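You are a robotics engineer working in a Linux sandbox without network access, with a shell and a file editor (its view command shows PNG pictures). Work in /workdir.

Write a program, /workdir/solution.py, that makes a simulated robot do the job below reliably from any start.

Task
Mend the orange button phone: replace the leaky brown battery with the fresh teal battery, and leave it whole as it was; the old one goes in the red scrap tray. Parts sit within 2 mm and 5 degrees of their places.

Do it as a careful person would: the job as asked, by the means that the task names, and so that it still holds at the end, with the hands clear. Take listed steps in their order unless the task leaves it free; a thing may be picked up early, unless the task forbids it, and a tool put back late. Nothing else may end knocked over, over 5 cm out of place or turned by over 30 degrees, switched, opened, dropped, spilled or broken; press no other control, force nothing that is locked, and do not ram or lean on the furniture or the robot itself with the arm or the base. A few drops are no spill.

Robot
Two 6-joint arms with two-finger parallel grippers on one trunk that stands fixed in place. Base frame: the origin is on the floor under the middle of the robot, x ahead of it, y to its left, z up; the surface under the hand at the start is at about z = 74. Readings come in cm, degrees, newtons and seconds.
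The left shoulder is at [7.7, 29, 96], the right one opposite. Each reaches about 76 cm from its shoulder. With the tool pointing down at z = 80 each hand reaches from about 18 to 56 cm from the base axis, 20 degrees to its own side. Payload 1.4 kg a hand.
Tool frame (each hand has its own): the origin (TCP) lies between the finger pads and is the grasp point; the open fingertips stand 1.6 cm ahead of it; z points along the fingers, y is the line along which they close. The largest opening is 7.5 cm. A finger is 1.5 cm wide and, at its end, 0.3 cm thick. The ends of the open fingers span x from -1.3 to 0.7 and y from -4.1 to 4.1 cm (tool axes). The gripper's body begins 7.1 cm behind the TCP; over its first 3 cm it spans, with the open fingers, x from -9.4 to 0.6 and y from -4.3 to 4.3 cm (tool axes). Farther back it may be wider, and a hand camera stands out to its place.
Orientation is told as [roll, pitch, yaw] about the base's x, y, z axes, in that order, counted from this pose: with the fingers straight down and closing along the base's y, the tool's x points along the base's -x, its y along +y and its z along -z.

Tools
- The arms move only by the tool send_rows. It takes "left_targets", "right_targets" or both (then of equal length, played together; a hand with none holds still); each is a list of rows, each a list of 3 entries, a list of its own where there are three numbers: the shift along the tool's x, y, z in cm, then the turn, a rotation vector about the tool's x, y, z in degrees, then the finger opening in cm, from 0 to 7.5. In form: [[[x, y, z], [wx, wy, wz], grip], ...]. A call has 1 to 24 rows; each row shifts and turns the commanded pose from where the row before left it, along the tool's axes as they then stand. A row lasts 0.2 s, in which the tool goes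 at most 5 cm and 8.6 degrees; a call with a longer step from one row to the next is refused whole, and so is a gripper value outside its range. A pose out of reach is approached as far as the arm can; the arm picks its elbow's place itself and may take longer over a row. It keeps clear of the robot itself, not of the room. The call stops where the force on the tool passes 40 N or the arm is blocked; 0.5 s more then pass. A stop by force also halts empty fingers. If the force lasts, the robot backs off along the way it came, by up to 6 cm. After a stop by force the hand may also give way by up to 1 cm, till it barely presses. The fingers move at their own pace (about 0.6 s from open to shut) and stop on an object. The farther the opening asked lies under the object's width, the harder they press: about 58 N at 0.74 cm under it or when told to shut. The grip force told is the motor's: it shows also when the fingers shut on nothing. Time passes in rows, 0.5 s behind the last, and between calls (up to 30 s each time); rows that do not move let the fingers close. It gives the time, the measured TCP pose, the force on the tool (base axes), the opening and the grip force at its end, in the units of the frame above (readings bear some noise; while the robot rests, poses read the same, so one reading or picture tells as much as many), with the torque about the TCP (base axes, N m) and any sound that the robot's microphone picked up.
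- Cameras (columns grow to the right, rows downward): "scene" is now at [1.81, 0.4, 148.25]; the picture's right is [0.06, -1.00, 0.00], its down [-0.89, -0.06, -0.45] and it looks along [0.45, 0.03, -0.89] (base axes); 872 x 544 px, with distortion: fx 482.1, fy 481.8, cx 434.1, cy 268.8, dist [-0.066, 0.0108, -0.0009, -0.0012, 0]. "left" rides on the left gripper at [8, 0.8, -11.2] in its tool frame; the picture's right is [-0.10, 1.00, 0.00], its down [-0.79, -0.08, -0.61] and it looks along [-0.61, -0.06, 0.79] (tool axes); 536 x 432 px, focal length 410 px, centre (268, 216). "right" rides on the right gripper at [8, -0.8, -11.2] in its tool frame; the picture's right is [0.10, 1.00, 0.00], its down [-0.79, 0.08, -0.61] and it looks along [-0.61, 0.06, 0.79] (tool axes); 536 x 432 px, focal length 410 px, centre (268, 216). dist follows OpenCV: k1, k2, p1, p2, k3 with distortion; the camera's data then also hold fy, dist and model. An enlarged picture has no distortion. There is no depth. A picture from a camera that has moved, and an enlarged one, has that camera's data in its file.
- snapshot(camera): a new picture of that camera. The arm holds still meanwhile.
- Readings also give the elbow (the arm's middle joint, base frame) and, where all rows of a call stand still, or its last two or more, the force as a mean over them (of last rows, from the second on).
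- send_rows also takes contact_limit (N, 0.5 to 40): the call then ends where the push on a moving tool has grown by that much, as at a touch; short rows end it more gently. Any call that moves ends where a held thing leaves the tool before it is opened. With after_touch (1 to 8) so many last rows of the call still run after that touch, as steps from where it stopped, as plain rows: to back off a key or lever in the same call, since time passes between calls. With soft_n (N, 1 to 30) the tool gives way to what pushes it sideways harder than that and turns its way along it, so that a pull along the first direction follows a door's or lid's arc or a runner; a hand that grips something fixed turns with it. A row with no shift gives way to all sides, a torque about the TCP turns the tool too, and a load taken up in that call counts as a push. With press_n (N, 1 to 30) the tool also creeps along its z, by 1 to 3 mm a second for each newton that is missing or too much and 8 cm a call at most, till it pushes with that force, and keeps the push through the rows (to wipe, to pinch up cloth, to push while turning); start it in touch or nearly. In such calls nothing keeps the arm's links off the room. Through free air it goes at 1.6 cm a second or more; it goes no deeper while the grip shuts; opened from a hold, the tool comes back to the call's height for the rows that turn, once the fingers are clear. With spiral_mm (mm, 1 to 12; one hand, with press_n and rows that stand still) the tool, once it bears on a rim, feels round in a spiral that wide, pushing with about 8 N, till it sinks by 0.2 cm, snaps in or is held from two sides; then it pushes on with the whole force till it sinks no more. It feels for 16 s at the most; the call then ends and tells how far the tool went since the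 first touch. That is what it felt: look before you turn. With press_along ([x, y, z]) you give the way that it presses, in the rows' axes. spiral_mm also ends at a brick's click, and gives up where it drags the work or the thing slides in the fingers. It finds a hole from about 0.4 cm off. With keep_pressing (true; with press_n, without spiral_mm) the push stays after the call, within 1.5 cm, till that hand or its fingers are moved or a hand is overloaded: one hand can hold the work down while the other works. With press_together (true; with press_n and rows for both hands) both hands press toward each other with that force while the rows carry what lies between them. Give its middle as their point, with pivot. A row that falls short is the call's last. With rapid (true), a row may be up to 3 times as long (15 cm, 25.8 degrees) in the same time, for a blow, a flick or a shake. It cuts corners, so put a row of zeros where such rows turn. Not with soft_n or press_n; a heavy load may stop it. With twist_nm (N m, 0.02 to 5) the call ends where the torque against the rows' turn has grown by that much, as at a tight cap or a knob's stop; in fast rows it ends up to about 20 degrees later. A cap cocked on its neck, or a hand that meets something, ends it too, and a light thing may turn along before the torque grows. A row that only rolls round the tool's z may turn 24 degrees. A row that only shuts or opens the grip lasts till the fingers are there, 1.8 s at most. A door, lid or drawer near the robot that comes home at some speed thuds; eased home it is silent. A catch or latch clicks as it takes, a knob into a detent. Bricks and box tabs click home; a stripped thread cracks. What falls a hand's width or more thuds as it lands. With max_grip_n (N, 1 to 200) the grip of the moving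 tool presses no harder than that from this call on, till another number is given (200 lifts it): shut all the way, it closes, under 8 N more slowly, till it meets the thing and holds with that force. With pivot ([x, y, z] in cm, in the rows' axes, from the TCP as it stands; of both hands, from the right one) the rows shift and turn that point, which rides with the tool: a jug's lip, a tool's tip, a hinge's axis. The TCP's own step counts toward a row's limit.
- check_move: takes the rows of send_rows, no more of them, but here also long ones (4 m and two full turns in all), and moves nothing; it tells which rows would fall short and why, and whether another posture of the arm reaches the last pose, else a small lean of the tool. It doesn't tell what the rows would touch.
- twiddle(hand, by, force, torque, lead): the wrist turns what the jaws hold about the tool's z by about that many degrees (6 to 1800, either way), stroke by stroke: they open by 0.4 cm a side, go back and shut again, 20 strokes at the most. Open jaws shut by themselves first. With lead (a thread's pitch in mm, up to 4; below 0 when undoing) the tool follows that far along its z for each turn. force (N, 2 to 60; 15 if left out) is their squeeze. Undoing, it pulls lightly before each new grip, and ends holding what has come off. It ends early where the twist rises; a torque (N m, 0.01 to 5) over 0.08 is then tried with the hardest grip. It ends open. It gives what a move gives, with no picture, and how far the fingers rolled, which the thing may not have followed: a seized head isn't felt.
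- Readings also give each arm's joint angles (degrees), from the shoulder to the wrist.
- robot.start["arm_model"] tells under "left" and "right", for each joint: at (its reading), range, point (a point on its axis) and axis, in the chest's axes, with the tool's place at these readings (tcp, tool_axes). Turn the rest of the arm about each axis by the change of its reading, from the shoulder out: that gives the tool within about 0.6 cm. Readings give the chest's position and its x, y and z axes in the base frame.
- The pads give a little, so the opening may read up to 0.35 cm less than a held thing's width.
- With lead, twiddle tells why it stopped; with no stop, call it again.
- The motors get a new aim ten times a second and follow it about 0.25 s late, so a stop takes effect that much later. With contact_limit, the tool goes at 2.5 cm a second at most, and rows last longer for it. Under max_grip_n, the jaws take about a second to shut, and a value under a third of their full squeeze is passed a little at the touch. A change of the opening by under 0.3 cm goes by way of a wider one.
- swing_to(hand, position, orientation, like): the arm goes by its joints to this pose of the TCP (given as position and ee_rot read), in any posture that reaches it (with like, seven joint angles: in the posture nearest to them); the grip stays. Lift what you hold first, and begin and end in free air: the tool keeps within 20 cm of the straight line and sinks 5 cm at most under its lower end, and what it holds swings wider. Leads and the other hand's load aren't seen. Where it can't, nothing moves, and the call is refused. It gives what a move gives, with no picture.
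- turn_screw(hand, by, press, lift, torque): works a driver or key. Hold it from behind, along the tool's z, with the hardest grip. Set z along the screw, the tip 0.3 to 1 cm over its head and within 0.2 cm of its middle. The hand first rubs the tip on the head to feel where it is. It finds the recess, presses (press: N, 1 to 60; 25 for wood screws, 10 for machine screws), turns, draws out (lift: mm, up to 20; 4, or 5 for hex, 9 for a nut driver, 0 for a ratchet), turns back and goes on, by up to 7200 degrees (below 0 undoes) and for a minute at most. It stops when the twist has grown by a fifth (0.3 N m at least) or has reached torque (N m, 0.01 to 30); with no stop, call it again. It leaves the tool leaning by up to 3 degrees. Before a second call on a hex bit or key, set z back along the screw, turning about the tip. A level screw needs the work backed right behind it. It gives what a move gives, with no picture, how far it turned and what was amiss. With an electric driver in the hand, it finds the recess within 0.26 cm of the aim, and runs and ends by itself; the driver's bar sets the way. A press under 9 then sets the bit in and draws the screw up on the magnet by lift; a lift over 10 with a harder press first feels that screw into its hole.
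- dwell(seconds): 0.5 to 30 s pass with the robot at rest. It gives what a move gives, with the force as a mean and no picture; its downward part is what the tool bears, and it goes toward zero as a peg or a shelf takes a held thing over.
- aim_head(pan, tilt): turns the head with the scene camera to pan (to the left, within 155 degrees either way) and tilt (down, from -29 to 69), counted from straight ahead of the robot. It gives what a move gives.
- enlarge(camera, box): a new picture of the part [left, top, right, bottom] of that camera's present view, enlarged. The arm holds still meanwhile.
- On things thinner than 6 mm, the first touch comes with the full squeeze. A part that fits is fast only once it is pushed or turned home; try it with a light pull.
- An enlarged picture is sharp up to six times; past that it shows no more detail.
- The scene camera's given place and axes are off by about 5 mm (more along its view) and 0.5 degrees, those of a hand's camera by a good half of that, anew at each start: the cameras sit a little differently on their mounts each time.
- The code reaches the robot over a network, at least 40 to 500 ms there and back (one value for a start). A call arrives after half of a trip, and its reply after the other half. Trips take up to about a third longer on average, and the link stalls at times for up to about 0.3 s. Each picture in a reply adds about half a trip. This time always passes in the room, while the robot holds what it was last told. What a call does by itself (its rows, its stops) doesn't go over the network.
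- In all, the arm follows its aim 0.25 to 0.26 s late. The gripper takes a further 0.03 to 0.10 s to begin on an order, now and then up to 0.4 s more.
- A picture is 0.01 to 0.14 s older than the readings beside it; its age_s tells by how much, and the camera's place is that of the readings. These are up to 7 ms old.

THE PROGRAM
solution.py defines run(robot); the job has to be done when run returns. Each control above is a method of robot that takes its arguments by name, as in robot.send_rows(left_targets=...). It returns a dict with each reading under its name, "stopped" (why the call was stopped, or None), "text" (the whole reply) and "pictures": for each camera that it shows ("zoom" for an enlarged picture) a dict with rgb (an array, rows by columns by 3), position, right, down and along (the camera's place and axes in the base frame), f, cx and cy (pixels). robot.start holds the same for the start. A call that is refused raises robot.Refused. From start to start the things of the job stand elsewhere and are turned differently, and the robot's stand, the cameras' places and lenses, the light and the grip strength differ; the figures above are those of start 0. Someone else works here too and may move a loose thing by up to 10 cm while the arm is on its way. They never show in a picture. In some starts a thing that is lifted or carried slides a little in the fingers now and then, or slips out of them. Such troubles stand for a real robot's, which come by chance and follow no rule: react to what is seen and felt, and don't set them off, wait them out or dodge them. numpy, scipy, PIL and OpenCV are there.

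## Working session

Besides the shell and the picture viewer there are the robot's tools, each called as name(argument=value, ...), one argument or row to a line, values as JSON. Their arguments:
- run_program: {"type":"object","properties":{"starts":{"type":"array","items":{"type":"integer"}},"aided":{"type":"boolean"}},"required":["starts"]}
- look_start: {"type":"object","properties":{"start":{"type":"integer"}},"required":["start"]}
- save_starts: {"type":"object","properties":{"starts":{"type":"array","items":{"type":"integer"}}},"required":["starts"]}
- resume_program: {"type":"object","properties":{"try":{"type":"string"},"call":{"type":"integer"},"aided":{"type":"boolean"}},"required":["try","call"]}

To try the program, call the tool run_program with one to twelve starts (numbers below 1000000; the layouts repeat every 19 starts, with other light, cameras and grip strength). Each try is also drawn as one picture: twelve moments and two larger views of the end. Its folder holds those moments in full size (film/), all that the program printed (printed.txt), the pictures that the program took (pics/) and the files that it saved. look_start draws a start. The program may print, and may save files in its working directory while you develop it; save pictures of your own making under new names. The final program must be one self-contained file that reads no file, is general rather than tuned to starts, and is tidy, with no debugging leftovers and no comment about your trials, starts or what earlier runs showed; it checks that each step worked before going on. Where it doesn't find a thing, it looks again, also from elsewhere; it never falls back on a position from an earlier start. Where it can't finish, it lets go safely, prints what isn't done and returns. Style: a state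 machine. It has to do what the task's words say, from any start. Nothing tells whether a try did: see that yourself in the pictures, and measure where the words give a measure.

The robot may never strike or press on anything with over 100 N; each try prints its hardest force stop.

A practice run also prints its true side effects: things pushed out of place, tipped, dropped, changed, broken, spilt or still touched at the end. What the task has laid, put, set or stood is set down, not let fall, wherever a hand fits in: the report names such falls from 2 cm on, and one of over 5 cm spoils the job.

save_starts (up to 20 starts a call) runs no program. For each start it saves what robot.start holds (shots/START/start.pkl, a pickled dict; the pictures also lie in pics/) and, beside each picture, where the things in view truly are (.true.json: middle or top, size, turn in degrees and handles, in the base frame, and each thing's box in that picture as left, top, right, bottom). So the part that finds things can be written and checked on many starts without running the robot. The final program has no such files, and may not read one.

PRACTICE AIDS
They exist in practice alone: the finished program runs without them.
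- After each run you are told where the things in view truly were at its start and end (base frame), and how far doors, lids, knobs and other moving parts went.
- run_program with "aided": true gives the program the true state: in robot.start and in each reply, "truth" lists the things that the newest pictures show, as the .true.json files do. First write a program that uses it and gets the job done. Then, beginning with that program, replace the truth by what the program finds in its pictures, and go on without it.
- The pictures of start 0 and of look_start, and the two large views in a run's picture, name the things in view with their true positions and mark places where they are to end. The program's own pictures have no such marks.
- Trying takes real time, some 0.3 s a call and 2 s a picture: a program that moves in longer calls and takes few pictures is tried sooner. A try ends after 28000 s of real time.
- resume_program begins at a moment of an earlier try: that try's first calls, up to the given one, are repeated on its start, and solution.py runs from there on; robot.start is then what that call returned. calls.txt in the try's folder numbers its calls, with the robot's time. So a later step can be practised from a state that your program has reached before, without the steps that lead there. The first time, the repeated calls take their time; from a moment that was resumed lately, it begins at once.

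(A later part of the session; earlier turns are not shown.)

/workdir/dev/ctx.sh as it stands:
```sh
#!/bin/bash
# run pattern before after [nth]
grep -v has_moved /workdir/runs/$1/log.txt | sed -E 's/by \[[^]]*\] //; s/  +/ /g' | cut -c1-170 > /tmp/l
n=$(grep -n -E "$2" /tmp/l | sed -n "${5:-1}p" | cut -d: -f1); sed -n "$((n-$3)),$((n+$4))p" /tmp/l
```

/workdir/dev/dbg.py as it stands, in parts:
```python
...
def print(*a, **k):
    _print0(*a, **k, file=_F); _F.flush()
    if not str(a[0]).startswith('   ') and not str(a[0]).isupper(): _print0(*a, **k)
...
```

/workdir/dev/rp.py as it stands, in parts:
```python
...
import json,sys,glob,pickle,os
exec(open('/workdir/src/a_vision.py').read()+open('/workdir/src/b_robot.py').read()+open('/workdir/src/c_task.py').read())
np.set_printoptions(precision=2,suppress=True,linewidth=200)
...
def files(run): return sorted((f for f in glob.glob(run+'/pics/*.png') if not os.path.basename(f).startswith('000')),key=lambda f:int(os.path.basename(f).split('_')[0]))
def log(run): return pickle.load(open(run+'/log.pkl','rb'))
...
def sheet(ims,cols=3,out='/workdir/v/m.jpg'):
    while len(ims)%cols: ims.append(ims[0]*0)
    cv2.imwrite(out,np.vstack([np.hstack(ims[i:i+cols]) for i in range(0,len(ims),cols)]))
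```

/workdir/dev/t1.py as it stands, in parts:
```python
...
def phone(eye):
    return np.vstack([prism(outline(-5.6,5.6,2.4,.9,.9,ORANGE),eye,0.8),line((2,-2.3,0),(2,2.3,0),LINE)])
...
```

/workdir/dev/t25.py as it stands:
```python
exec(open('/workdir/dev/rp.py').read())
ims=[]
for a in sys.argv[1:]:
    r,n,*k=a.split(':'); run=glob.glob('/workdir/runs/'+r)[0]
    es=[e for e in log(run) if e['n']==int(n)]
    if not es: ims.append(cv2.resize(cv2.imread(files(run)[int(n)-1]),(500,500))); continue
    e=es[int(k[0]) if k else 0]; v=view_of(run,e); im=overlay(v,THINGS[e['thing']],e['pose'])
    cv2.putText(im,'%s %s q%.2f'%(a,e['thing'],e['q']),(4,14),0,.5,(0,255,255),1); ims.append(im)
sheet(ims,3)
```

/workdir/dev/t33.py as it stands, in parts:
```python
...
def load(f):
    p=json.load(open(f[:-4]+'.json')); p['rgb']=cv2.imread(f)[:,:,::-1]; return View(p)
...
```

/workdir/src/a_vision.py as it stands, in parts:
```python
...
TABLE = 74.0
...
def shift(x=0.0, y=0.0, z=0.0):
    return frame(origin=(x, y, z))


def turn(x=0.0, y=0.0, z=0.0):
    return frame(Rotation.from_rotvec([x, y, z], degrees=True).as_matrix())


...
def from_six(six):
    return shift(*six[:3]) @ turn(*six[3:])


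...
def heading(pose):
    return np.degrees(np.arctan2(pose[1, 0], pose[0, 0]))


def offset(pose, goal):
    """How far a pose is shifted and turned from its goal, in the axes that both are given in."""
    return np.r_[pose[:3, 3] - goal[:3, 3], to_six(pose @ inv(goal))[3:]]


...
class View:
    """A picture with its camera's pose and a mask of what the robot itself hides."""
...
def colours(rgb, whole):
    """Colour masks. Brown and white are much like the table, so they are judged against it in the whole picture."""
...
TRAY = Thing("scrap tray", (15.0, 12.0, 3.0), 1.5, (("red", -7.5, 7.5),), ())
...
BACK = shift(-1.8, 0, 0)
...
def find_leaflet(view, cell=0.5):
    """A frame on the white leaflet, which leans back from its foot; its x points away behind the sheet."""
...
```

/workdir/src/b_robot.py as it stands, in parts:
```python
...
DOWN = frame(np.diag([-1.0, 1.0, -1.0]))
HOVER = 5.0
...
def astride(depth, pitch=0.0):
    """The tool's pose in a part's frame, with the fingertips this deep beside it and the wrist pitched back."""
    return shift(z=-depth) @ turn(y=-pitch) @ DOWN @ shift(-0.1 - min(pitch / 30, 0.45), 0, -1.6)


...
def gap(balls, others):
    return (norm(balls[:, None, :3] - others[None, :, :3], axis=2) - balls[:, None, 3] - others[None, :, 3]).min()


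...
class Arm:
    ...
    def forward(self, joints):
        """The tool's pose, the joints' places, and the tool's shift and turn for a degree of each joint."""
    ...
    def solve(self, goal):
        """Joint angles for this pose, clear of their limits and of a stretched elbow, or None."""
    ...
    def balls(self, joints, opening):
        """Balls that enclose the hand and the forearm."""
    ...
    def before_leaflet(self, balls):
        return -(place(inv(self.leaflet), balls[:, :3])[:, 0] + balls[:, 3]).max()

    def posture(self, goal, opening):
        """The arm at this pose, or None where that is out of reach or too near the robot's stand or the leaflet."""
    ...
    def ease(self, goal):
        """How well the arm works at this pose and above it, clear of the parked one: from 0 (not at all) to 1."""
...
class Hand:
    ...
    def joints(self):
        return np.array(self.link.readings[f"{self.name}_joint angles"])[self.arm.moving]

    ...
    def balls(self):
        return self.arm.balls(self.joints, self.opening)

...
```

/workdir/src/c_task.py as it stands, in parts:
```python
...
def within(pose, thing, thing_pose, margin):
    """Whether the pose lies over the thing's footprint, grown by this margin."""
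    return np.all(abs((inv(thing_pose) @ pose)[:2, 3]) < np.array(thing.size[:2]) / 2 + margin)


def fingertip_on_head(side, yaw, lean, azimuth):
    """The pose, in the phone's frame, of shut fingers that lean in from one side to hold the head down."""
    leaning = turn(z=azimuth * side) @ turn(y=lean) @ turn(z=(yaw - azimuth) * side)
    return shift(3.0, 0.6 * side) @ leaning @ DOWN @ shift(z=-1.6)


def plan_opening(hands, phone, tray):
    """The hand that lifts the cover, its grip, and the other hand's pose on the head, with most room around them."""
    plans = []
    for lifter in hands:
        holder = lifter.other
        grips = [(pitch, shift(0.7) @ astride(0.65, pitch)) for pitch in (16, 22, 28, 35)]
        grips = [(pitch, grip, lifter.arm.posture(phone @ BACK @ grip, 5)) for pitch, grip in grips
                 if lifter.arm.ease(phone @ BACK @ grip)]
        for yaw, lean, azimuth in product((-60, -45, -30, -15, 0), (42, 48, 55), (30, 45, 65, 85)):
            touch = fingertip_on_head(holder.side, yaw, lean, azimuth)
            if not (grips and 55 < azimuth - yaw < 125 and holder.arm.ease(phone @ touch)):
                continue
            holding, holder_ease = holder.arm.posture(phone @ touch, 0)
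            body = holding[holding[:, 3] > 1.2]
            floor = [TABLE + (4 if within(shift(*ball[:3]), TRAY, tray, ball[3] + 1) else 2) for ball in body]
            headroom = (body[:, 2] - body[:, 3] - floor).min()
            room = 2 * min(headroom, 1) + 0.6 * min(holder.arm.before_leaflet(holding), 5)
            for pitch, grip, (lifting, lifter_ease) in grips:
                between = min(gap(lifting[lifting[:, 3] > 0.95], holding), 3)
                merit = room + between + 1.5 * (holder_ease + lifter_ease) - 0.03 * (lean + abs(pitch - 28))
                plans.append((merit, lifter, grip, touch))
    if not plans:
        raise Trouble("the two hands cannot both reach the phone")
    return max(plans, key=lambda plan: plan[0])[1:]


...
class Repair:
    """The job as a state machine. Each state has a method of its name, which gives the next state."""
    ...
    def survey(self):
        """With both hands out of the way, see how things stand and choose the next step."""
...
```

View /workdir/v/m.jpg

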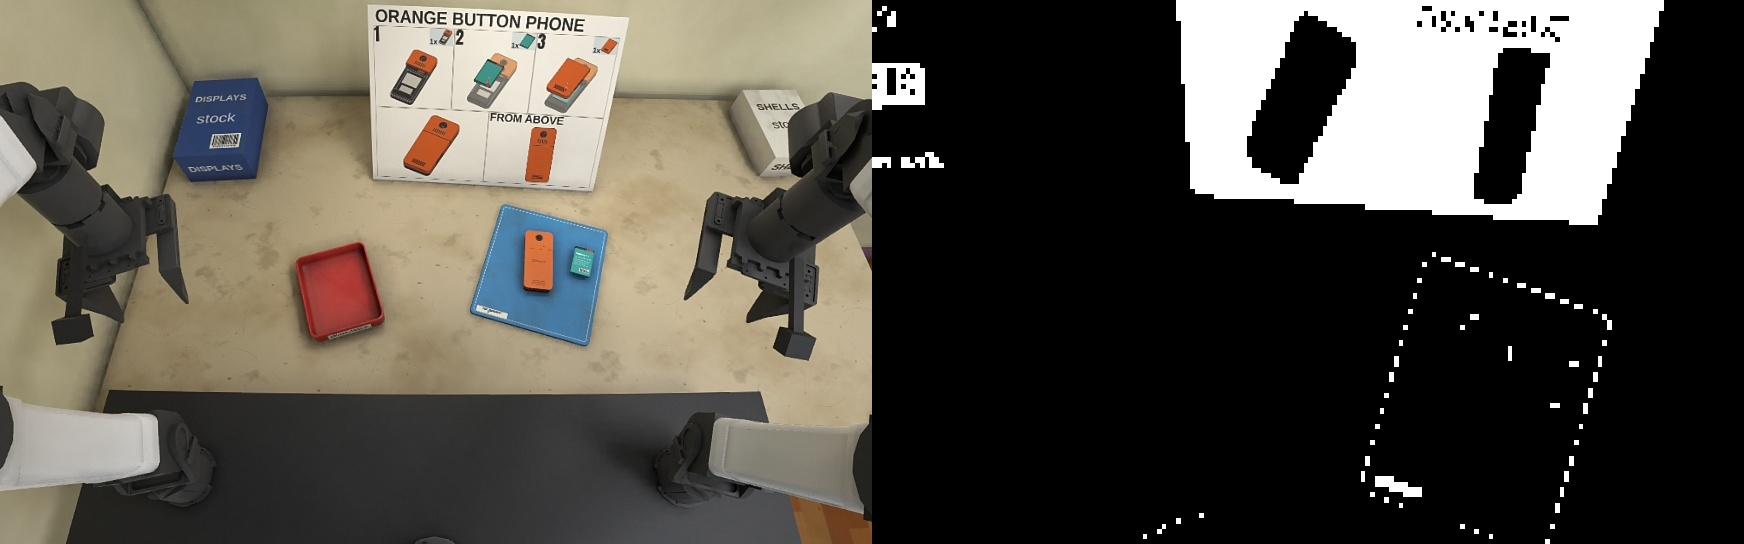

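save_starts(
  starts=[113],
)

```text
shots/113: start.pkl, pics/000_scene.true.json, pics/000_right.true.json, pics/000_left.true.json
```

```bash
cd /workdir; cat > dev/t48.py <<'E'
exec(open('/workdir/dev/rp.py').read())
class R: pass
r=R(); r.start=pickle.load(open('shots/113/start.pkl','rb')); J=Repair(r); print(r.start['chest position'], r.start['chest axes'])
L=from_six(np.array([60.63,0,74,.92,29.99,-3.42])); phone=shift(42.5,-18.1,76.1)@turn(z=-6.84)
for h in J.hands: h.arm.leaflet=L
for lifter in J.hands:
    holder=lifter.other; print('lifter',lifter.name,[round(lifter.arm.ease(phone@BACK@shift(.7)@astride(.65,p)),2) for p in (16,22,28,35)])
    for yaw,lean,az in product((-60,-45,-30,-15,0),(42,55),(30,45,65,85)):
        if not 55<az-yaw<125: continue
        t=phone@fingertip_on_head(holder.side,yaw,lean,az); o=[]
        for hgt in (0,HOVER):
            j=holder.arm.solve(shift(z=hgt)@t)
            if j is None: o.append('noIK'); continue
            b=holder.arm.balls(j,5); o.append('el%.0f lf%.1f nb%.1f'%(j[2],holder.arm.before_leaflet(b),gap(b,holder.arm.neighbour)))
        if o!=['noIK']*2: print('  ',yaw,lean,az,'hd%.0f'%heading(t@DOWN),o)
E
python3 dev/t48.py; python3 dev/t35.py | tail -19
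```

```text
[-0.0, -0.01, 95.99] [[1.0, -0.0004, 0.0], [0.0004, 1.0, 0.0], [0.0, 0.0, 1.0]]
lifter right [1, 1, 1, np.float64(0.95)]
lifter left [0, 0, 0, 0]
   -45 42 65 hd33 ['el64 lf4.0 nb52.9', 'el62 lf6.5 nb51.6']
   -45 55 65 hd30 ['el51 lf1.3 nb53.8', 'noIK']
   -30 42 65 hd22 ['el62 lf3.1 nb53.3', 'el60 lf5.6 nb51.7']
   -30 42 85 hd17 ['el89 lf7.3 nb53.2', 'el87 lf9.8 nb51.6']
   -30 55 85 hd13 ['el87 lf6.1 nb53.6', 'el86 lf8.6 nb52.0']
   -15 42 65 hd11 ['el60 lf2.5 nb53.4', 'el58 lf5.0 nb51.8']
   -15 42 85 hd6 ['el87 lf6.8 nb53.3', 'el86 lf9.3 nb51.7']
   -15 55 85 hd4 ['el85 lf5.3 nb53.7', 'el84 lf7.8 nb52.1']
   0 42 65 hd-1 ['el60 lf2.1 nb53.6', 'el59 lf4.6 nb52.0']
   0 42 85 hd-6 ['el87 lf6.6 nb53.6', 'el85 lf9.1 nb52.0']
   0 55 85 hd-5 ['el84 lf4.7 nb53.9', 'el84 lf7.2 nb52.3']
0    9.74 l 28 -30 42 30 gap 3.0 head 1.3 board 9.1 ease 1.00 1.00
1    9.74 l 28 -30 42 30 gap 3.0 head 1.3 board 7.9 ease 1.00 1.00
2    9.32 l 35 -15 48 65 gap 3.0 head 1.5 board 14.8 ease 1.00 1.00
3    8.91 r 35 -15 48 65 gap 3.0 head 1.5 board 4.8 ease 1.00 0.82
4    9.74 l 28 -30 42 30 gap 3.0 head 1.3 board 9.6 ease 1.00 1.00
5    9.32 r 35 -15 48 65 gap 3.0 head 1.5 board 11.6 ease 1.00 1.00
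6    9.26 r 35 -15 48 65 gap 3.0 head 1.5 board 13.3 ease 1.00 0.96
7    8.31 l 35 0 55 85 gap 2.3 head 0.9 board 5.6 ease 1.00 1.00
8    9.74 l 28 -30 42 30 gap 3.0 head 1.3 board 11.9 ease 1.00 1.00
9    9.31 r 35 -15 48 65 gap 3.0 head 1.5 board 5.8 ease 1.00 1.00
10    7.92 r 35 0 55 85 gap 2.3 head 0.9 board 17.5 ease 1.00 0.74
11    9.32 l 35 -15 48 65 gap 3.0 head 1.5 board 5.7 ease 1.00 1.00
12    9.29 r 28 -30 48 45 gap 3.0 head 1.3 board 5.7 ease 1.00 0.82
13    8.32 r 35 0 55 85 gap 2.3 head 0.9 board 5.9 ease 1.00 1.00
14    8.04 r 28 0 42 65 gap 1.7 head 1.6 board 6.6 ease 1.00 0.73
15    8.71 l 35 -15 42 65 gap 2.3 head 2.0 board 4.7 ease 1.00 1.00
16    9.74 l 28 -30 42 30 gap 3.0 head 1.3 board 9.4 ease 1.00 1.00
17    9.74 l 28 -30 42 30 gap 3.0 head 1.3 board 5.7 ease 1.00 1.00
18    7.43 l 35 0 55 85 gap 2.3 head 0.9 board 4.9 ease 1.00 0.43
```

```bash
cd /workdir; cat > dev/t49.py <<'E'
exec(open('/workdir/dev/rp.py').read())
class R: pass
r=R(); r.start=pickle.load(open('shots/113/start.pkl','rb')); J=Repair(r)
phone=shift(42.5,-18.1,76.1)@turn(z=-6.84); A=J.hands[1].arm; print(A.limits.T, A.start)
def raw(A,goal):
    joints,(low,high)=A.start,A.limits.T
    for _ in range(60):
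        pose,_,slopes=A.forward(joints); error=offset(goal,pose)
        if abs(error).max()<.01: break
        step=np.linalg.solve(slopes.T@slopes+1e-4*np.eye(6),slopes.T@error); joints=np.clip(joints+step*min(1,25/abs(step).max()),low,high)
    return joints.round(),round(abs(error).max(),1)
for p in (16,28,35,45): print('lift',p,[raw(A,shift(z=h)@phone@BACK@shift(.7)@astride(.65,p)) for h in (0,5)])
for yaw,lean,az in [(-60,55,45),(-45,55,65),(-30,55,85),(0,55,85),(0,42,85),(0,55,100),(15,55,100),(30,55,100),(-15,55,100),(0,62,90),(20,62,90),(0,55,115),(25,55,115)]:
    print(yaw,lean,az,[raw(A,shift(z=h)@phone@fingertip_on_head(1,yaw,lean,az)) for h in (0,5)])
E
python3 dev/t49.py; grep -l . runs/*/log.txt | while read f; do s=${f##*start}; s=${s%%/*}; [ $((s%19)) = 18 ] && echo $f; done
```

```text
[[-148.  -88.    2.  -88.    2. -118.]
 [ 173.  118.  175.   88.  178.  118.]] [46.8  22.3  81.33 75.9  90.14 46.62]
lift 16 [(array([ 54.,  90.,   2.,  77., 102.,  46.]), np.float64(4.0)), (array([ 54.,  68.,  37.,  64., 102.,  46.]), np.float64(4.1))]
lift 28 [(array([ 57.,  78.,  28.,  55., 111.,  46.]), np.float64(1.0)), (array([ 57.,  85.,   2.,  74., 111.,  46.]), np.float64(1.7))]
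lift 35 [(array([ 58.,  74.,  37.,  46., 117.,  46.]), np.float64(0.0)), (array([ 58.,  73.,  28.,  56., 117.,  46.]), np.float64(0.0))]
lift 45 [(array([ 61.,  66.,  58.,  26., 125.,  44.]), np.float64(0.0)), (array([ 61.,  62.,  55.,  34., 125.,  44.]), np.float64(0.0))]
-60 55 45 [(array([ 39.,  97.,   2.,  88.,  37., -36.]), np.float64(10.9)), (array([ 39.,  92.,   2.,  88.,  37., -36.]), np.float64(11.0))]
-45 55 65 [(array([ 37.,  92.,  11.,  68.,  35., -10.]), np.float64(7.5)), (array([ 37.,  92.,   3.,  78.,  35., -10.]), np.float64(7.2))]
-30 55 85 [(array([37., 89., 18., 41., 42., 15.]), np.float64(3.7)), (array([37., 85., 15., 48., 42., 15.]), np.float64(8.5))]
0 55 85 [(array([ 36., 104.,   2.,  53.,  42.,  43.]), np.float64(0.6)), (array([36., 87., 16., 47., 42., 43.]), np.float64(5.7))]
0 42 85 [(array([38., 94.,  5., 59., 53., 39.]), np.float64(2.5)), (array([38., 90.,  2., 66., 53., 39.]), np.float64(2.5))]
0 55 100 [(array([38., 71., 60.,  5., 52., 46.]), np.float64(0.0)), (array([38., 65., 61., 11., 52., 46.]), np.float64(0.0))]
15 55 100 [(array([37., 72., 62.,  4., 51., 61.]), np.float64(0.0)), (array([37., 65., 63.,  9., 51., 61.]), np.float64(0.0))]
30 55 100 [(array([37., 72., 65.,  1., 51., 75.]), np.float64(0.0)), (array([37., 65., 66.,  7., 51., 75.]), np.float64(0.0))]
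-15 55 100 [(array([38., 70., 60.,  6., 52., 32.]), np.float64(0.0)), (array([38., 64., 60., 12., 52., 32.]), np.float64(0.0))]
0 62 90 [(array([35., 81., 47., 11., 39., 49.]), np.float64(0.0)), (array([35., 74., 49., 15., 39., 49.]), np.float64(0.0))]
20 62 90 [(array([35., 81., 49.,  8., 39., 68.]), np.float64(0.0)), (array([35., 74., 53., 13., 39., 68.]), np.float64(0.0))]
0 55 115 [(array([ 41.,  63.,  78., -12.,  65.,  46.]), np.float64(0.0)), (array([41., 56., 78., -5., 65., 46.]), np.float64(0.0))]
25 55 115 [(array([ 40.,  64.,  80., -14.,  64.,  70.]), np.float64(0.0)), (array([40., 57., 81., -8., 64., 70.]), np.float64(0.0))]
runs/030_start56/log.txt
runs/036_start113/log.txt
```

```bash
cd /workdir; cat > dev/t50.py <<'E'
exec(open('/workdir/dev/rp.py').read())
fs=sorted(glob.glob('runs/02[34]_start*/survey.pkl'),key=lambda f:int(f.split('start')[1].split('/')[0])%19)
class R: pass
def plan(J,phone,tray):
    plans=[]
    for lifter in J.hands:
        holder=lifter.other
        grips=[(p,shift(0.7)@astride(0.65,p)) for p in (10,16,22,28,35,42)]
        grips=[(p,g,lifter.arm.posture(phone@BACK@g,5)) for p,g in grips if lifter.arm.ease(phone@BACK@g)]
        for yaw,lean,az in product((-45,-30,-15,0,15,30),(42,48,55,60),(30,45,65,85,100,115)) if grips else ():
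            if not 55<az-yaw<125: continue
            t=fingertip_on_head(holder.side,yaw,lean,az)
            if not holder.arm.ease(phone@t): continue
            ho=holder.arm.posture(phone@t,0); body=ho.balls[ho.balls[:,3]>1.2]
            floor=[TABLE+(4 if within(shift(*b[:3]),TRAY,tray,b[3]+1) else 2) for b in body]
            head=(body[:,2]-body[:,3]-floor).min(); bl=holder.arm.before_leaflet(ho.balls)
            for p,g,li in grips:
                bt=min(gap(li.balls[li.balls[:,3]>.95],ho.balls),3)
                plans.append((2*min(head,1)+.6*min(bl,5)+bt+1.5*(ho.ease+li.ease)-.03*(lean+abs(p-28)),lifter.name[0],p,yaw,lean,az,bt,head,bl,ho.ease,li.ease))
    return sorted(plans,reverse=True)
for f in fs:
    s=int(f.split('start')[1].split('/')[0])%19
    if len(sys.argv)>1 and str(s) not in sys.argv[1:]: continue
    d=pickle.load(open(f,'rb')); v=View(d['view'][0]); v.hidden=d['view'][1]
    r=R(); r.start=d['start']; J=Repair(r)
    for h in J.hands: h.arm.leaflet=find_leaflet(v)
    for dx,dy in ((0,0),(1.5,-1.5),(5,-5)):
        P=plan(J,shift(dx,dy)@d['closed phone'],d['scrap tray'])
        print(s if not dx else '  ',(dx,dy),*[('%.1f %s p%d y%d l%d a%d gap%.1f hd%.1f lf%.1f e%.2f %.2f |'%p) for p in P[:1]],end=' ')
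    print()
E
python3 dev/t50.py 2 3 5 6 7 10 13 14 15 18
```

```text
2 (0, 0) 9.3 l p35 y-15 l48 a65 gap3.0 hd1.5 lf14.8 e1.00 1.00 |    (1.5, -1.5) 9.3 l p35 y-15 l48 a65 gap3.0 hd1.5 lf13.4 e1.00 1.00 |    (5, -5) 9.3 l p35 y-15 l48 a65 gap3.0 hd1.5 lf9.9 e1.00 1.00 | 
3 (0, 0) 9.0 r p35 y0 l42 a65 gap2.7 hd1.6 lf5.7 e1.00 0.82 |    (1.5, -1.5) 8.6 r p35 y0 l42 a65 gap2.7 hd1.6 lf4.5 e0.89 0.84 |    (5, -5) 7.8 r p35 y15 l48 a85 gap2.4 hd0.9 lf4.0 e1.00 0.91 | 
5 (0, 0) 9.3 r p35 y-15 l48 a65 gap3.0 hd1.5 lf11.6 e1.00 1.00 |    (1.5, -1.5) 9.3 r p35 y-15 l48 a65 gap3.0 hd1.5 lf10.3 e1.00 1.00 |    (5, -5) 9.0 r p42 y0 l48 a85 gap2.8 hd1.6 lf10.3 e1.00 1.00 | 
6 (0, 0) 9.3 r p35 y-15 l48 a65 gap3.0 hd1.5 lf13.3 e1.00 0.96 |    (1.5, -1.5) 9.2 r p35 y-15 l48 a65 gap3.0 hd1.5 lf11.9 e0.90 0.99 |    (5, -5) 8.9 r p42 y0 l48 a85 gap2.8 hd1.6 lf11.7 e1.00 0.94 | 
7 (0, 0) 8.9 l p42 y0 l48 a85 gap2.8 hd1.6 lf6.2 e0.98 1.00 |    (1.5, -1.5) 8.6 l p42 y0 l48 a85 gap2.8 hd1.6 lf5.0 e0.74 1.00 |    (5, -5) 7.0 l p42 y15 l55 a100 gap2.2 hd0.9 lf4.3 e1.00 0.56 | 
10 (0, 0) 8.4 r p42 y0 l48 a85 gap2.8 hd1.6 lf18.1 e1.00 0.62 |    (1.5, -1.5) 8.3 r p42 y0 l48 a85 gap2.8 hd1.6 lf16.9 e0.92 0.65 |    (5, -5) 7.7 r p42 y15 l55 a100 gap2.2 hd0.9 lf16.0 e0.97 0.76 | 
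13 (0, 0) 9.0 r p42 y0 l48 a85 gap2.8 hd1.6 lf6.5 e1.00 1.00 |    (1.5, -1.5) 9.0 r p42 y0 l48 a85 gap2.8 hd1.6 lf5.2 e1.00 1.00 |    (5, -5) 7.6 r p42 y15 l55 a100 gap2.2 hd1.0 lf4.3 e1.00 1.00 | 
14 (0, 0) 8.1 r p28 y0 l42 a65 gap1.7 hd1.6 lf6.6 e1.00 0.73 |    (1.5, -1.5) 8.2 r p35 y0 l42 a65 gap2.7 hd1.6 lf5.3 e0.67 0.63 |    (5, -5) 7.8 r p35 y15 l48 a85 gap2.4 hd0.9 lf4.5 e1.00 0.69 | 
15 (0, 0) 9.3 l p42 y-30 l42 a65 gap3.0 hd2.1 lf5.3 e1.00 1.00 |    (1.5, -1.5) 9.0 l p42 y0 l48 a85 gap2.8 hd1.6 lf6.5 e1.00 1.00 |    (5, -5) 8.1 l p42 y0 l48 a85 gap2.8 hd1.6 lf3.5 e1.00 1.00 | 
18 (0, 0) 8.7 l p42 y0 l48 a85 gap2.8 hd1.6 lf6.0 e1.00 0.80 |    (1.5, -1.5) 7.8 l p42 y0 l48 a85 gap2.8 hd1.6 lf4.6 e1.00 0.40 |    (5, -5) 5.8 r p35 y30 l55 a115 gap0.4 hd0.9 lf5.7 e0.63 1.00 | 
```

```bash
cd /workdir; sed -i 's/(10,16,22,28,35,42)/(16,22,28,35)/' dev/t50.py; python3 dev/t50.py 6 7 10 13 14 15 18; grep -h "straddle<lift_cover\|align<straddle<lift" runs/03[34]_*/log.txt | head -0; for r in runs/03[34]_*; do grep -h "clasp<lift_cover" $r/log.txt | head -1 | sed -E 's/.*-> //' | cut -c1-50 | tr '\n' ' '; grep -h "follow closed phone" $r/log.txt | sed -E 's/.* q([0-9.]+) .*/\1/' | tr '\n' ' '; echo; done
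```

```text
6 (0, 0) 9.3 r p35 y-15 l48 a65 gap3.0 hd1.5 lf13.3 e1.00 0.96 |    (1.5, -1.5) 9.2 r p35 y-15 l48 a65 gap3.0 hd1.5 lf11.9 e0.90 0.99 |    (5, -5) 8.6 r p35 y0 l55 a85 gap2.5 hd1.0 lf11.4 e1.00 1.00 | 
7 (0, 0) 8.6 l p35 y0 l55 a85 gap2.5 hd0.9 lf5.6 e1.00 1.00 |    (1.5, -1.5) 8.2 l p35 y15 l48 a85 gap2.4 hd0.9 lf5.3 e0.79 0.98 |    (5, -5) 
10 (0, 0) 8.2 r p35 y0 l55 a85 gap2.5 hd0.9 lf17.5 e1.00 0.74 |    (1.5, -1.5) 8.3 r p35 y0 l55 a85 gap2.5 hd1.0 lf16.3 e1.00 0.78 |    (5, -5) 7.2 r p35 y15 l55 a100 gap1.4 hd0.9 lf16.0 e0.97 0.89 | 
13 (0, 0) 8.6 r p35 y0 l55 a85 gap2.6 hd0.9 lf5.9 e1.00 1.00 |    (1.5, -1.5) 8.6 r p35 y15 l48 a85 gap2.4 hd0.9 lf5.5 e1.00 1.00 |    (5, -5) 7.1 r p35 y15 l48 a85 gap2.4 hd0.9 lf2.5 e1.00 1.00 | 
14 (0, 0) 8.1 r p28 y0 l42 a65 gap1.7 hd1.6 lf6.6 e1.00 0.73 |    (1.5, -1.5) 8.2 r p35 y0 l42 a65 gap2.7 hd1.6 lf5.3 e0.67 0.63 |    (5, -5) 7.8 r p35 y15 l48 a85 gap2.4 hd0.9 lf4.5 e1.00 0.69 | 
15 (0, 0) 9.0 l p35 y0 l42 a65 gap2.7 hd1.6 lf4.5 e1.00 1.00 |    (1.5, -1.5) 8.6 l p35 y0 l55 a85 gap2.5 hd0.9 lf5.9 e1.00 1.00 |    (5, -5) 7.8 l p35 y15 l48 a85 gap2.4 hd0.9 lf3.7 e1.00 1.00 | 
18 (0, 0) 7.7 l p35 y15 l48 a85 gap2.4 hd0.9 lf5.8 e1.00 0.43 |    (1.5, -1.5) 7.1 r p35 y15 l55 a100 gap1.4 hd1.0 lf6.3 e0.80 0.96 |    (5, -5) 5.8 r p35 y30 l55 a115 gap0.4 hd0.9 lf5.7 e0.63 1.00 | 

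[41.74, 10.24, 77.71] [2.7, -35.5, 14.1] F [-0.3,  1.00 0.92 0.89 0.88 0.97 0.79 
[39.54, -3.49, 76.38] [-0.5, -31.2, -14.3] F [0.6, 0.99 0.40 0.92 0.89 0.99 0.96 
[37.7, -4.93, 76.67] [-0.9, -24.2, -29.6] F [0.5,  0.92 1.00 0.97 0.95 0.90 0.92 0.94 0.90 
[36.33, -11.12, 77.59] [4.7, -36.9, 12.0] F [-0.6, 1.00 0.92 0.89 0.87 0.97 0.94 
[48.84, -6.03, 77.19] [-0.8, -35.1, -6.1] F [0.2,  1.00 0.99 0.96 0.96 0.94 0.90 0.91 0.99 0.90 
[41.5, -5.64, 76.66] [-0.3, -33.2, 19.3] F [-0.4,  1.00 0.91 0.91 0.87 0.87 0.93 0.90 
[39.76, -11.47, 77.05] [1.5, -35.1, 18.1] F [-0.3, 0.98 0.93 0.91 0.90 0.98 0.99 
[48.94, -6.1, 77.32] [-1.0, -35.2, -6.3] F [0.8, - 0.99 0.98 0.95 0.96 0.96 0.88 0.94 1.00 0.88 
[29.51, -17.03, 77.73] [-3.3, -29.9, -35.3] F [-0. 0.99 0.42 0.98 0.96 0.92 0.95 0.94 
[36.71, -2.6, 76.26] [2.1, -31.4, 0.6] F [-0.7, -0 0.97 0.91 0.92 0.92 0.92 0.90 0.99 0.94 
[38.15, -19.46, 76.92] [1.1, -34.0, 7.3] F [-0.4,  0.99 1.00 0.96 0.95 0.94 0.99 0.97 0.94 
[40.62, -8.65, 77.49] [1.0, -36.1, -26.5] F [-0.7, 0.99 0.97 0.94 0.94 0.96 0.95 0.90 0.92 0.97 0.98 
[30.8, -8.28, 77.77] [0.5, -30.7, 22.2] F [1.6, 0. 0.98 0.96 0.89 0.91 0.89 0.95 0.88 0.85 
[41.81, 10.26, 77.88] [2.8, -35.4, 14.1] F [0.2, 0 1.00 0.95 0.90 0.89 0.96 0.92 
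[32.94, -15.48, 77.19] [5.6, -34.4, 0.9] F [-0.7,  0.98 1.00 0.94 0.96 0.95 0.93 0.93 0.94 0.97 0.91 
[39.72, -3.5, 76.51] [-0.7, -31.6, -13.7] F [-0.6, 0.93 0.93 0.90 0.91 0.93 0.89 0.89 0.91 0.90 
[41.66, -5.54, 76.79] [0.0, -33.4, 19.8] F [0.1, - 0.99 0.99 0.96 0.95 0.96 0.94 0.98 0.94 
```

```bash
cd /workdir; python3 - <<'E'
import sys; sys.path.insert(0,'dev'); from ed import Ed
with Ed('src/c_task.py') as e:
    e.rep("product((-60, -45, -30, -15, 0), (42, 48, 55), (30, 45, 65, 85))","product((-45, -30, -15, 0, 15, 30), (42, 48, 55), (30, 45, 65, 85, 100, 115))")
    e.rep("                plans.append((merit, lifter, grip, touch))","                if between > 0.3:\n                    plans.append((merit, lifter, grip, touch))")
E
for s in 112 114; do dev/ctx.sh 036_start$s "does not see" 16 0 | grep -v "^ [LR] t\|share"; done
```

```text
 #17 spot closed phone [(0.74, array([ 64.75, -16.75, -5. ])), (0.65, array([ 35.25, -5.75, -30. ])), (0.61, array([ 64.25, 4.25, -25. ]))]
 #18 recognise closed phone q0.40 [ 66.51 -17.05 74.93 -10.14 0.64 -6.01] find<locate<survey
 #19 recognise closed phone q0.46 [ 35.89 -6.22 74.23 -1.35 -1.6 147.82] find<locate<survey
 #20 recognise closed phone q0.38 [ 63.73 4.12 77.15 -7.01 2.32 -22.63] find<locate<survey
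 #17 spot open phone [(0.46, array([ 36.75, -3.25, -35. ]))]
 #21 recognise open phone q0.75 [ 37.36 -3.91 75.02 0.1 -0.5 -24.24] find<locate<survey
FIND_PART
 #22 spot cover [(0.84, array([ 34., -5., -30.])), (0.73, array([ 64.5 , -16.75, -5. ])), (0.57, array([62.25, 5.25, 75. ])), (0.47, array([38.75, -5.75, -5. ]))]
 #23 recognise cover q0.74 [ 34.3 -5.25 74.35 1.99 0.02 -32.02] find<locate<find_part
TAKE_PART
 #24 follow cover q0.69 [ 33.83 -5.16 75.74 1.22 0.34 -31.27] seek<hover<take_part
 #24 spot cover [(0.89, array([ 34.02, -5.2 , -30. ]))]
 #24 recognise cover q0.70 [ 33.82 -5.17 75.74 2.28 0.21 -31.26] best_of<search<seek
 trouble: the right hand does not see the cover
 #18 spot scrap tray [(0.82, array([34.25, 23.75, 0. ]))]
 #19 spot closed phone [(0.68, array([ 66.25, -7.5 , -25. ])), (0.6, array([ 38.5 , -2.25, -35. ]))]
 #20 recognise closed phone q0.24 [ 64.15 -6.61 77.45 -1.57 -1.58 156.32] find<locate<survey
 #21 recognise closed phone q0.24 [ 38.67 -2.28 76.55 0.56 -1.23 146.69] find<locate<survey
 #19 spot open phone [(0.67, array([ 37., -6., -30.]))]
 #22 recognise open phone q0.77 [ 37.56 -5.53 75.78 -0.56 -0.52 -34.43] find<locate<survey
FIND_PART
 #23 spot cover [(0.89, array([ 37.75, -1.25, -30. ])), (0.71, array([ 65.75, -6.75, -25. ]))]
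 #24 recognise cover q0.97 [ 37.84 -0.96 75.29 -15.31 3.61 -33.47] find<locate<find_part
DRAW_CLEAR
 #25 follow cover q0.63 [ 37.26 -2. 75.46 -1.12 2.45 -35.31] seek<hover<draw_clear
 #25 spot cover [(0.87, array([ 37.49, -2.22, -35. ]))]
 #25 recognise cover q0.64 [ 37.27 -2. 75.49 -2.62 3.6 -35.21] best_of<search<seek
 trouble: the right hand does not see the cover
```

```bash
cd /workdir; grep "TRUE orange battery cover" runs/036_start112/log.txt | tail -1;  grep "TRUE orange battery cover" runs/036_start114/log.txt | tail -1; python3 dev/t25.py 036_start112:23 036_start112:24:1 036_start112:21 036_start114:24 036_start114:25:1 036_start114:22
```

```text
        TRUE orange battery cover [33.8, -5.4, 75.6] -32.0 16 [74.6, 76.6]
        TRUE orange battery cover [37.2, -1.5, 75.6] -34.0 16 [74.6, 76.6]
```

View /workdir/v/m.jpg

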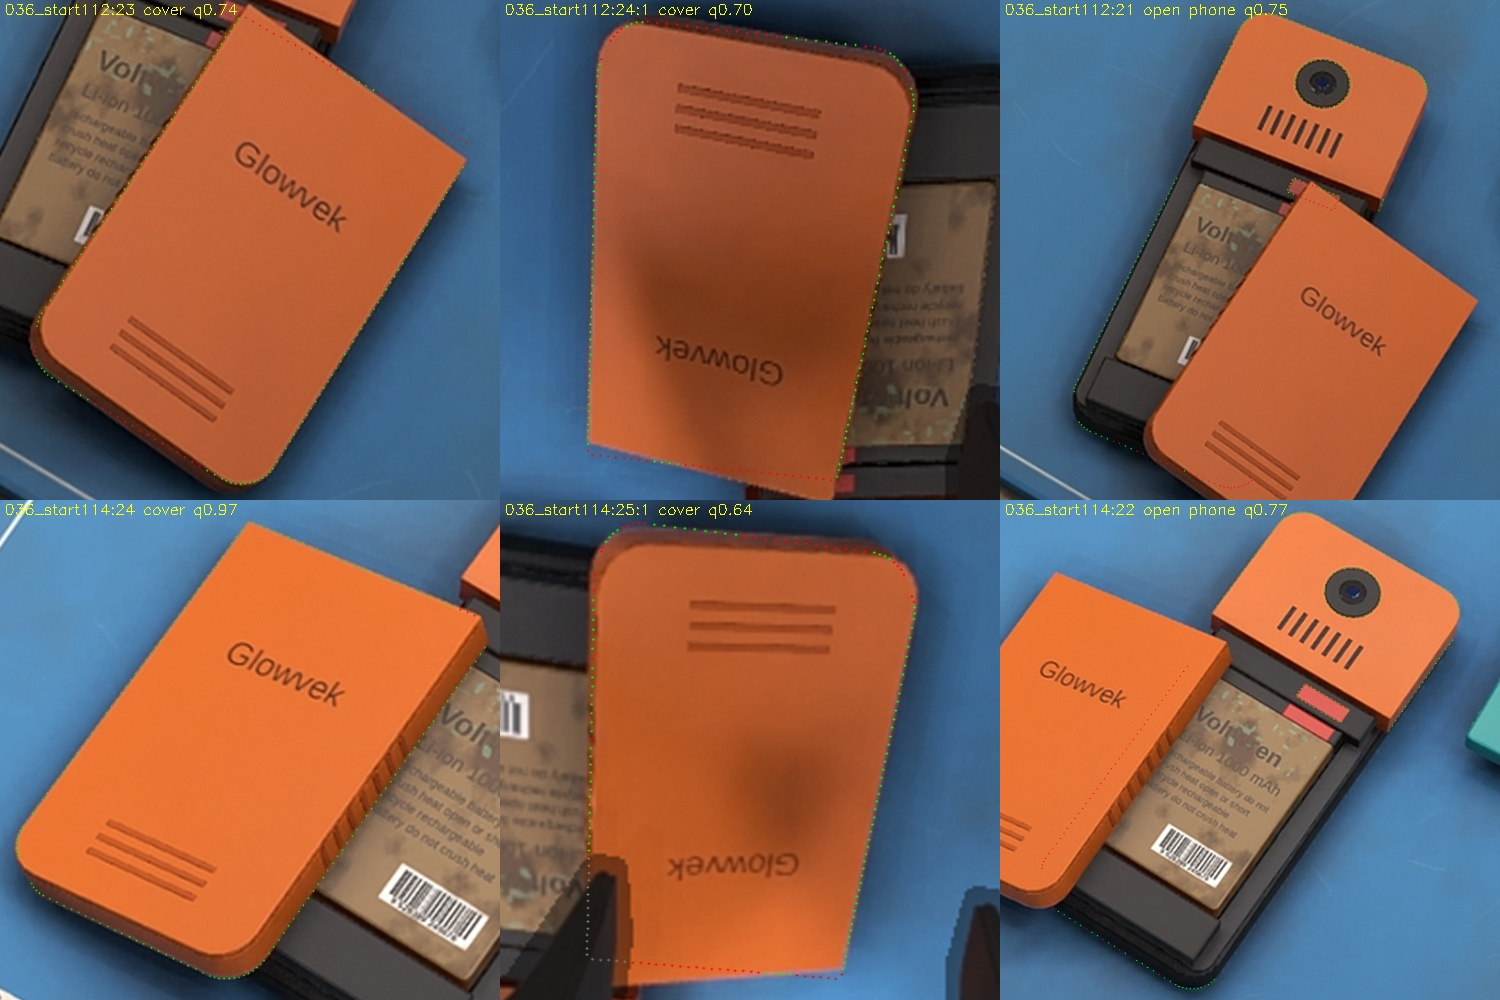

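```bash
cd /workdir; grep "TRUE fresh" runs/036_start111/log.txt | tail -1; dev/ctx.sh 036_start111 "fresh battery left" 0 60 | grep  "fresh" | head -14;  dev/ctx.sh 036_start115 "old battery left" 0 90 | grep  "old b\|brown" | head -24
```

```text
        TRUE fresh teal battery [39.4, -12.6, 75.6] -25.0 30 [74.6, 76.7]
 trouble: the fresh battery left the fingers
 #150 spot fresh battery [(0.83, array([ 39.5, -13. , -30. ]))]
 #151 recognise fresh battery q0.36 [ 39.74 -13.06 74.51 -1.98 -1.41 -25.83] find<locate<find_part
 #152 spot fresh battery [(0.82, array([ 39.5, -13. , -30. ]))]
 #153 recognise fresh battery q0.19 [ 39.67 -13.23 74.75 1.24 0.17 -27.71] find<locate<find_part
 #154 spot fresh battery [(0.86, array([ 39.5 , -12.75, -30. ]))]
 #155 recognise fresh battery q0.41 [ 39.7 -12.78 74.67 2.14 0.37 -25.32] find<locate<find_part
 #156 spot fresh battery [(0.65, array([ 41.5 , -12.25, 55. ]))]
 #156 recognise fresh battery q0.47 [ 40.53 -13.43 77.12 -5.9 3.37 60.51] best_of<search<locate
 #157 spot fresh battery [(0.79, array([ 40. , -10.75, -30. ]))]
 #157 recognise fresh battery q0.60 [ 40.22 -10.9 74.77 0.89 -3.05 -28.23] best_of<search<locate
 #158 spot fresh battery []
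 #159 spot fresh battery []
 trouble: the fresh battery is nowhere to be seen
 trouble: the old battery left the fingers
 #51 spot old battery [(0.68, array([42. , 34.5, 20. ])), (0.67, array([ 31.25, 10.75, -90. ])), (0.57, array([ 20.25, 10.75, -90. ])), (0.57, array([ 55.75, 43. , -90. ]
 #52 recognise old battery q0.61 [ 35.03 -2.9 76. -6.9 -2.6 -38.99] find<locate<find_part
 #53 recognise old battery q0.00 None find<locate<find_part
 #54 recognise old battery q0.34 [31.48 11.05 75.55 0.09 -1.07 92.04] find<locate<find_part
 #55 recognise old battery q0.34 [56.34 44.6 75.62 -0.66 1.86 91.98] find<locate<find_part
 #56 recognise old battery q0.32 [25.72 11.63 75.33 0.47 -0. -0.45] find<locate<find_part
 #57 recognise old battery q0.08 [68.24 24.48 75.27 0.12 -0.38 91.23] find<locate<find_part
 #58 recognise old battery q0.01 [ 46.1 35.92 75.2 -0.03 -0.05 -44.84] find<locate<find_part
 #59 recognise old battery q0.08 [32.55 27.15 75.17 0. 0.11 -0.27] find<locate<find_part
 #60 recognise old battery q0.29 [61.9 37.86 75.57 -0.04 -0.48 2.72] find<locate<find_part
 #61 spot old battery [(0.67, array([ 31.25, 10.5 , -90. ])), (0.57, array([ 47.5 , 35.75, -80. ])), (0.57, array([26.5, 10.5, 85. ])), (0.56, array([66.75, 24.25, 0. ]))
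 #62 recognise old battery q0.61 [ 35.09 -3.13 75.88 -7.35 -3.27 -39.17] find<locate<find_part
 #63 recognise old battery q0.39 [30.9 10.84 75.33 0.71 -0.41 89.71] find<locate<find_part
 #64 recognise old battery q0.00 None find<locate<find_part
 #65 recognise old battery q0.25 [26.68 10.93 75.36 -0.07 0.11 86.1 ] find<locate<find_part
 #66 recognise old battery q0.02 [66.75 24.28 75.3 -0. -0.03 0.24] find<locate<find_part
 #67 recognise old battery q0.00 None find<locate<find_part
 #68 recognise old battery q0.10 [32.42 26.72 75.16 0.16 -0.17 -4.25] find<locate<find_part
 #69 recognise old battery q0.16 [ 55.68 41.75 75.35 -0.77 -1.36 -177.57] find<locate<find_part
 #70 recognise old battery q0.01 [ 42.63 42.55 75.36 0.03 0.03 -110.03] find<locate<find_part
 #71 spot old battery [(0.65, array([ 31.5 , 10.75, -85. ])), (0.6, array([ 20.5, 11. , -90. ])), (0.55, array([42.5 , 34.75, 15. ])), (0.53, array([25.75, 11.75, 0. ]))]
 #72 recognise old battery q0.61 [ 35.17 -2.77 75.92 -5.68 -2.24 -38.87] find<locate<find_part
 #73 recognise old battery q0.29 [31.07 11.18 75.24 0.66 0.51 89.62] find<locate<find_part
```

```bash
cd /workdir; python3 - <<'E'
exec(open('/workdir/dev/rp.py').read())
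ims=[]
run='runs/036_start111'; F=files(run); ims+=[cv2.imread(F[150]),cv2.imread(F[156])]
run='runs/036_start115'; F=files(run); ims+=[cv2.imread(F[53])]
e=[e for e in log(run) if e['n']==52][0]; 
f=F[50]; p=json.load(open(f[:-4]+'.json')); p['rgb']=cv2.imread(f)[:,:,::-1]; v=View(p)
ims+=[cv2.imread(f)]
c=colours(v.rgb,v.rgb[::8,::8]); ims+=[np.dstack([c['brown']*255]*3).astype('u1'), cv2.imread(F[51])]
sheet([cv2.resize(i,(640,420)) for i in ims],3)
E
```

```text
(no output)
```

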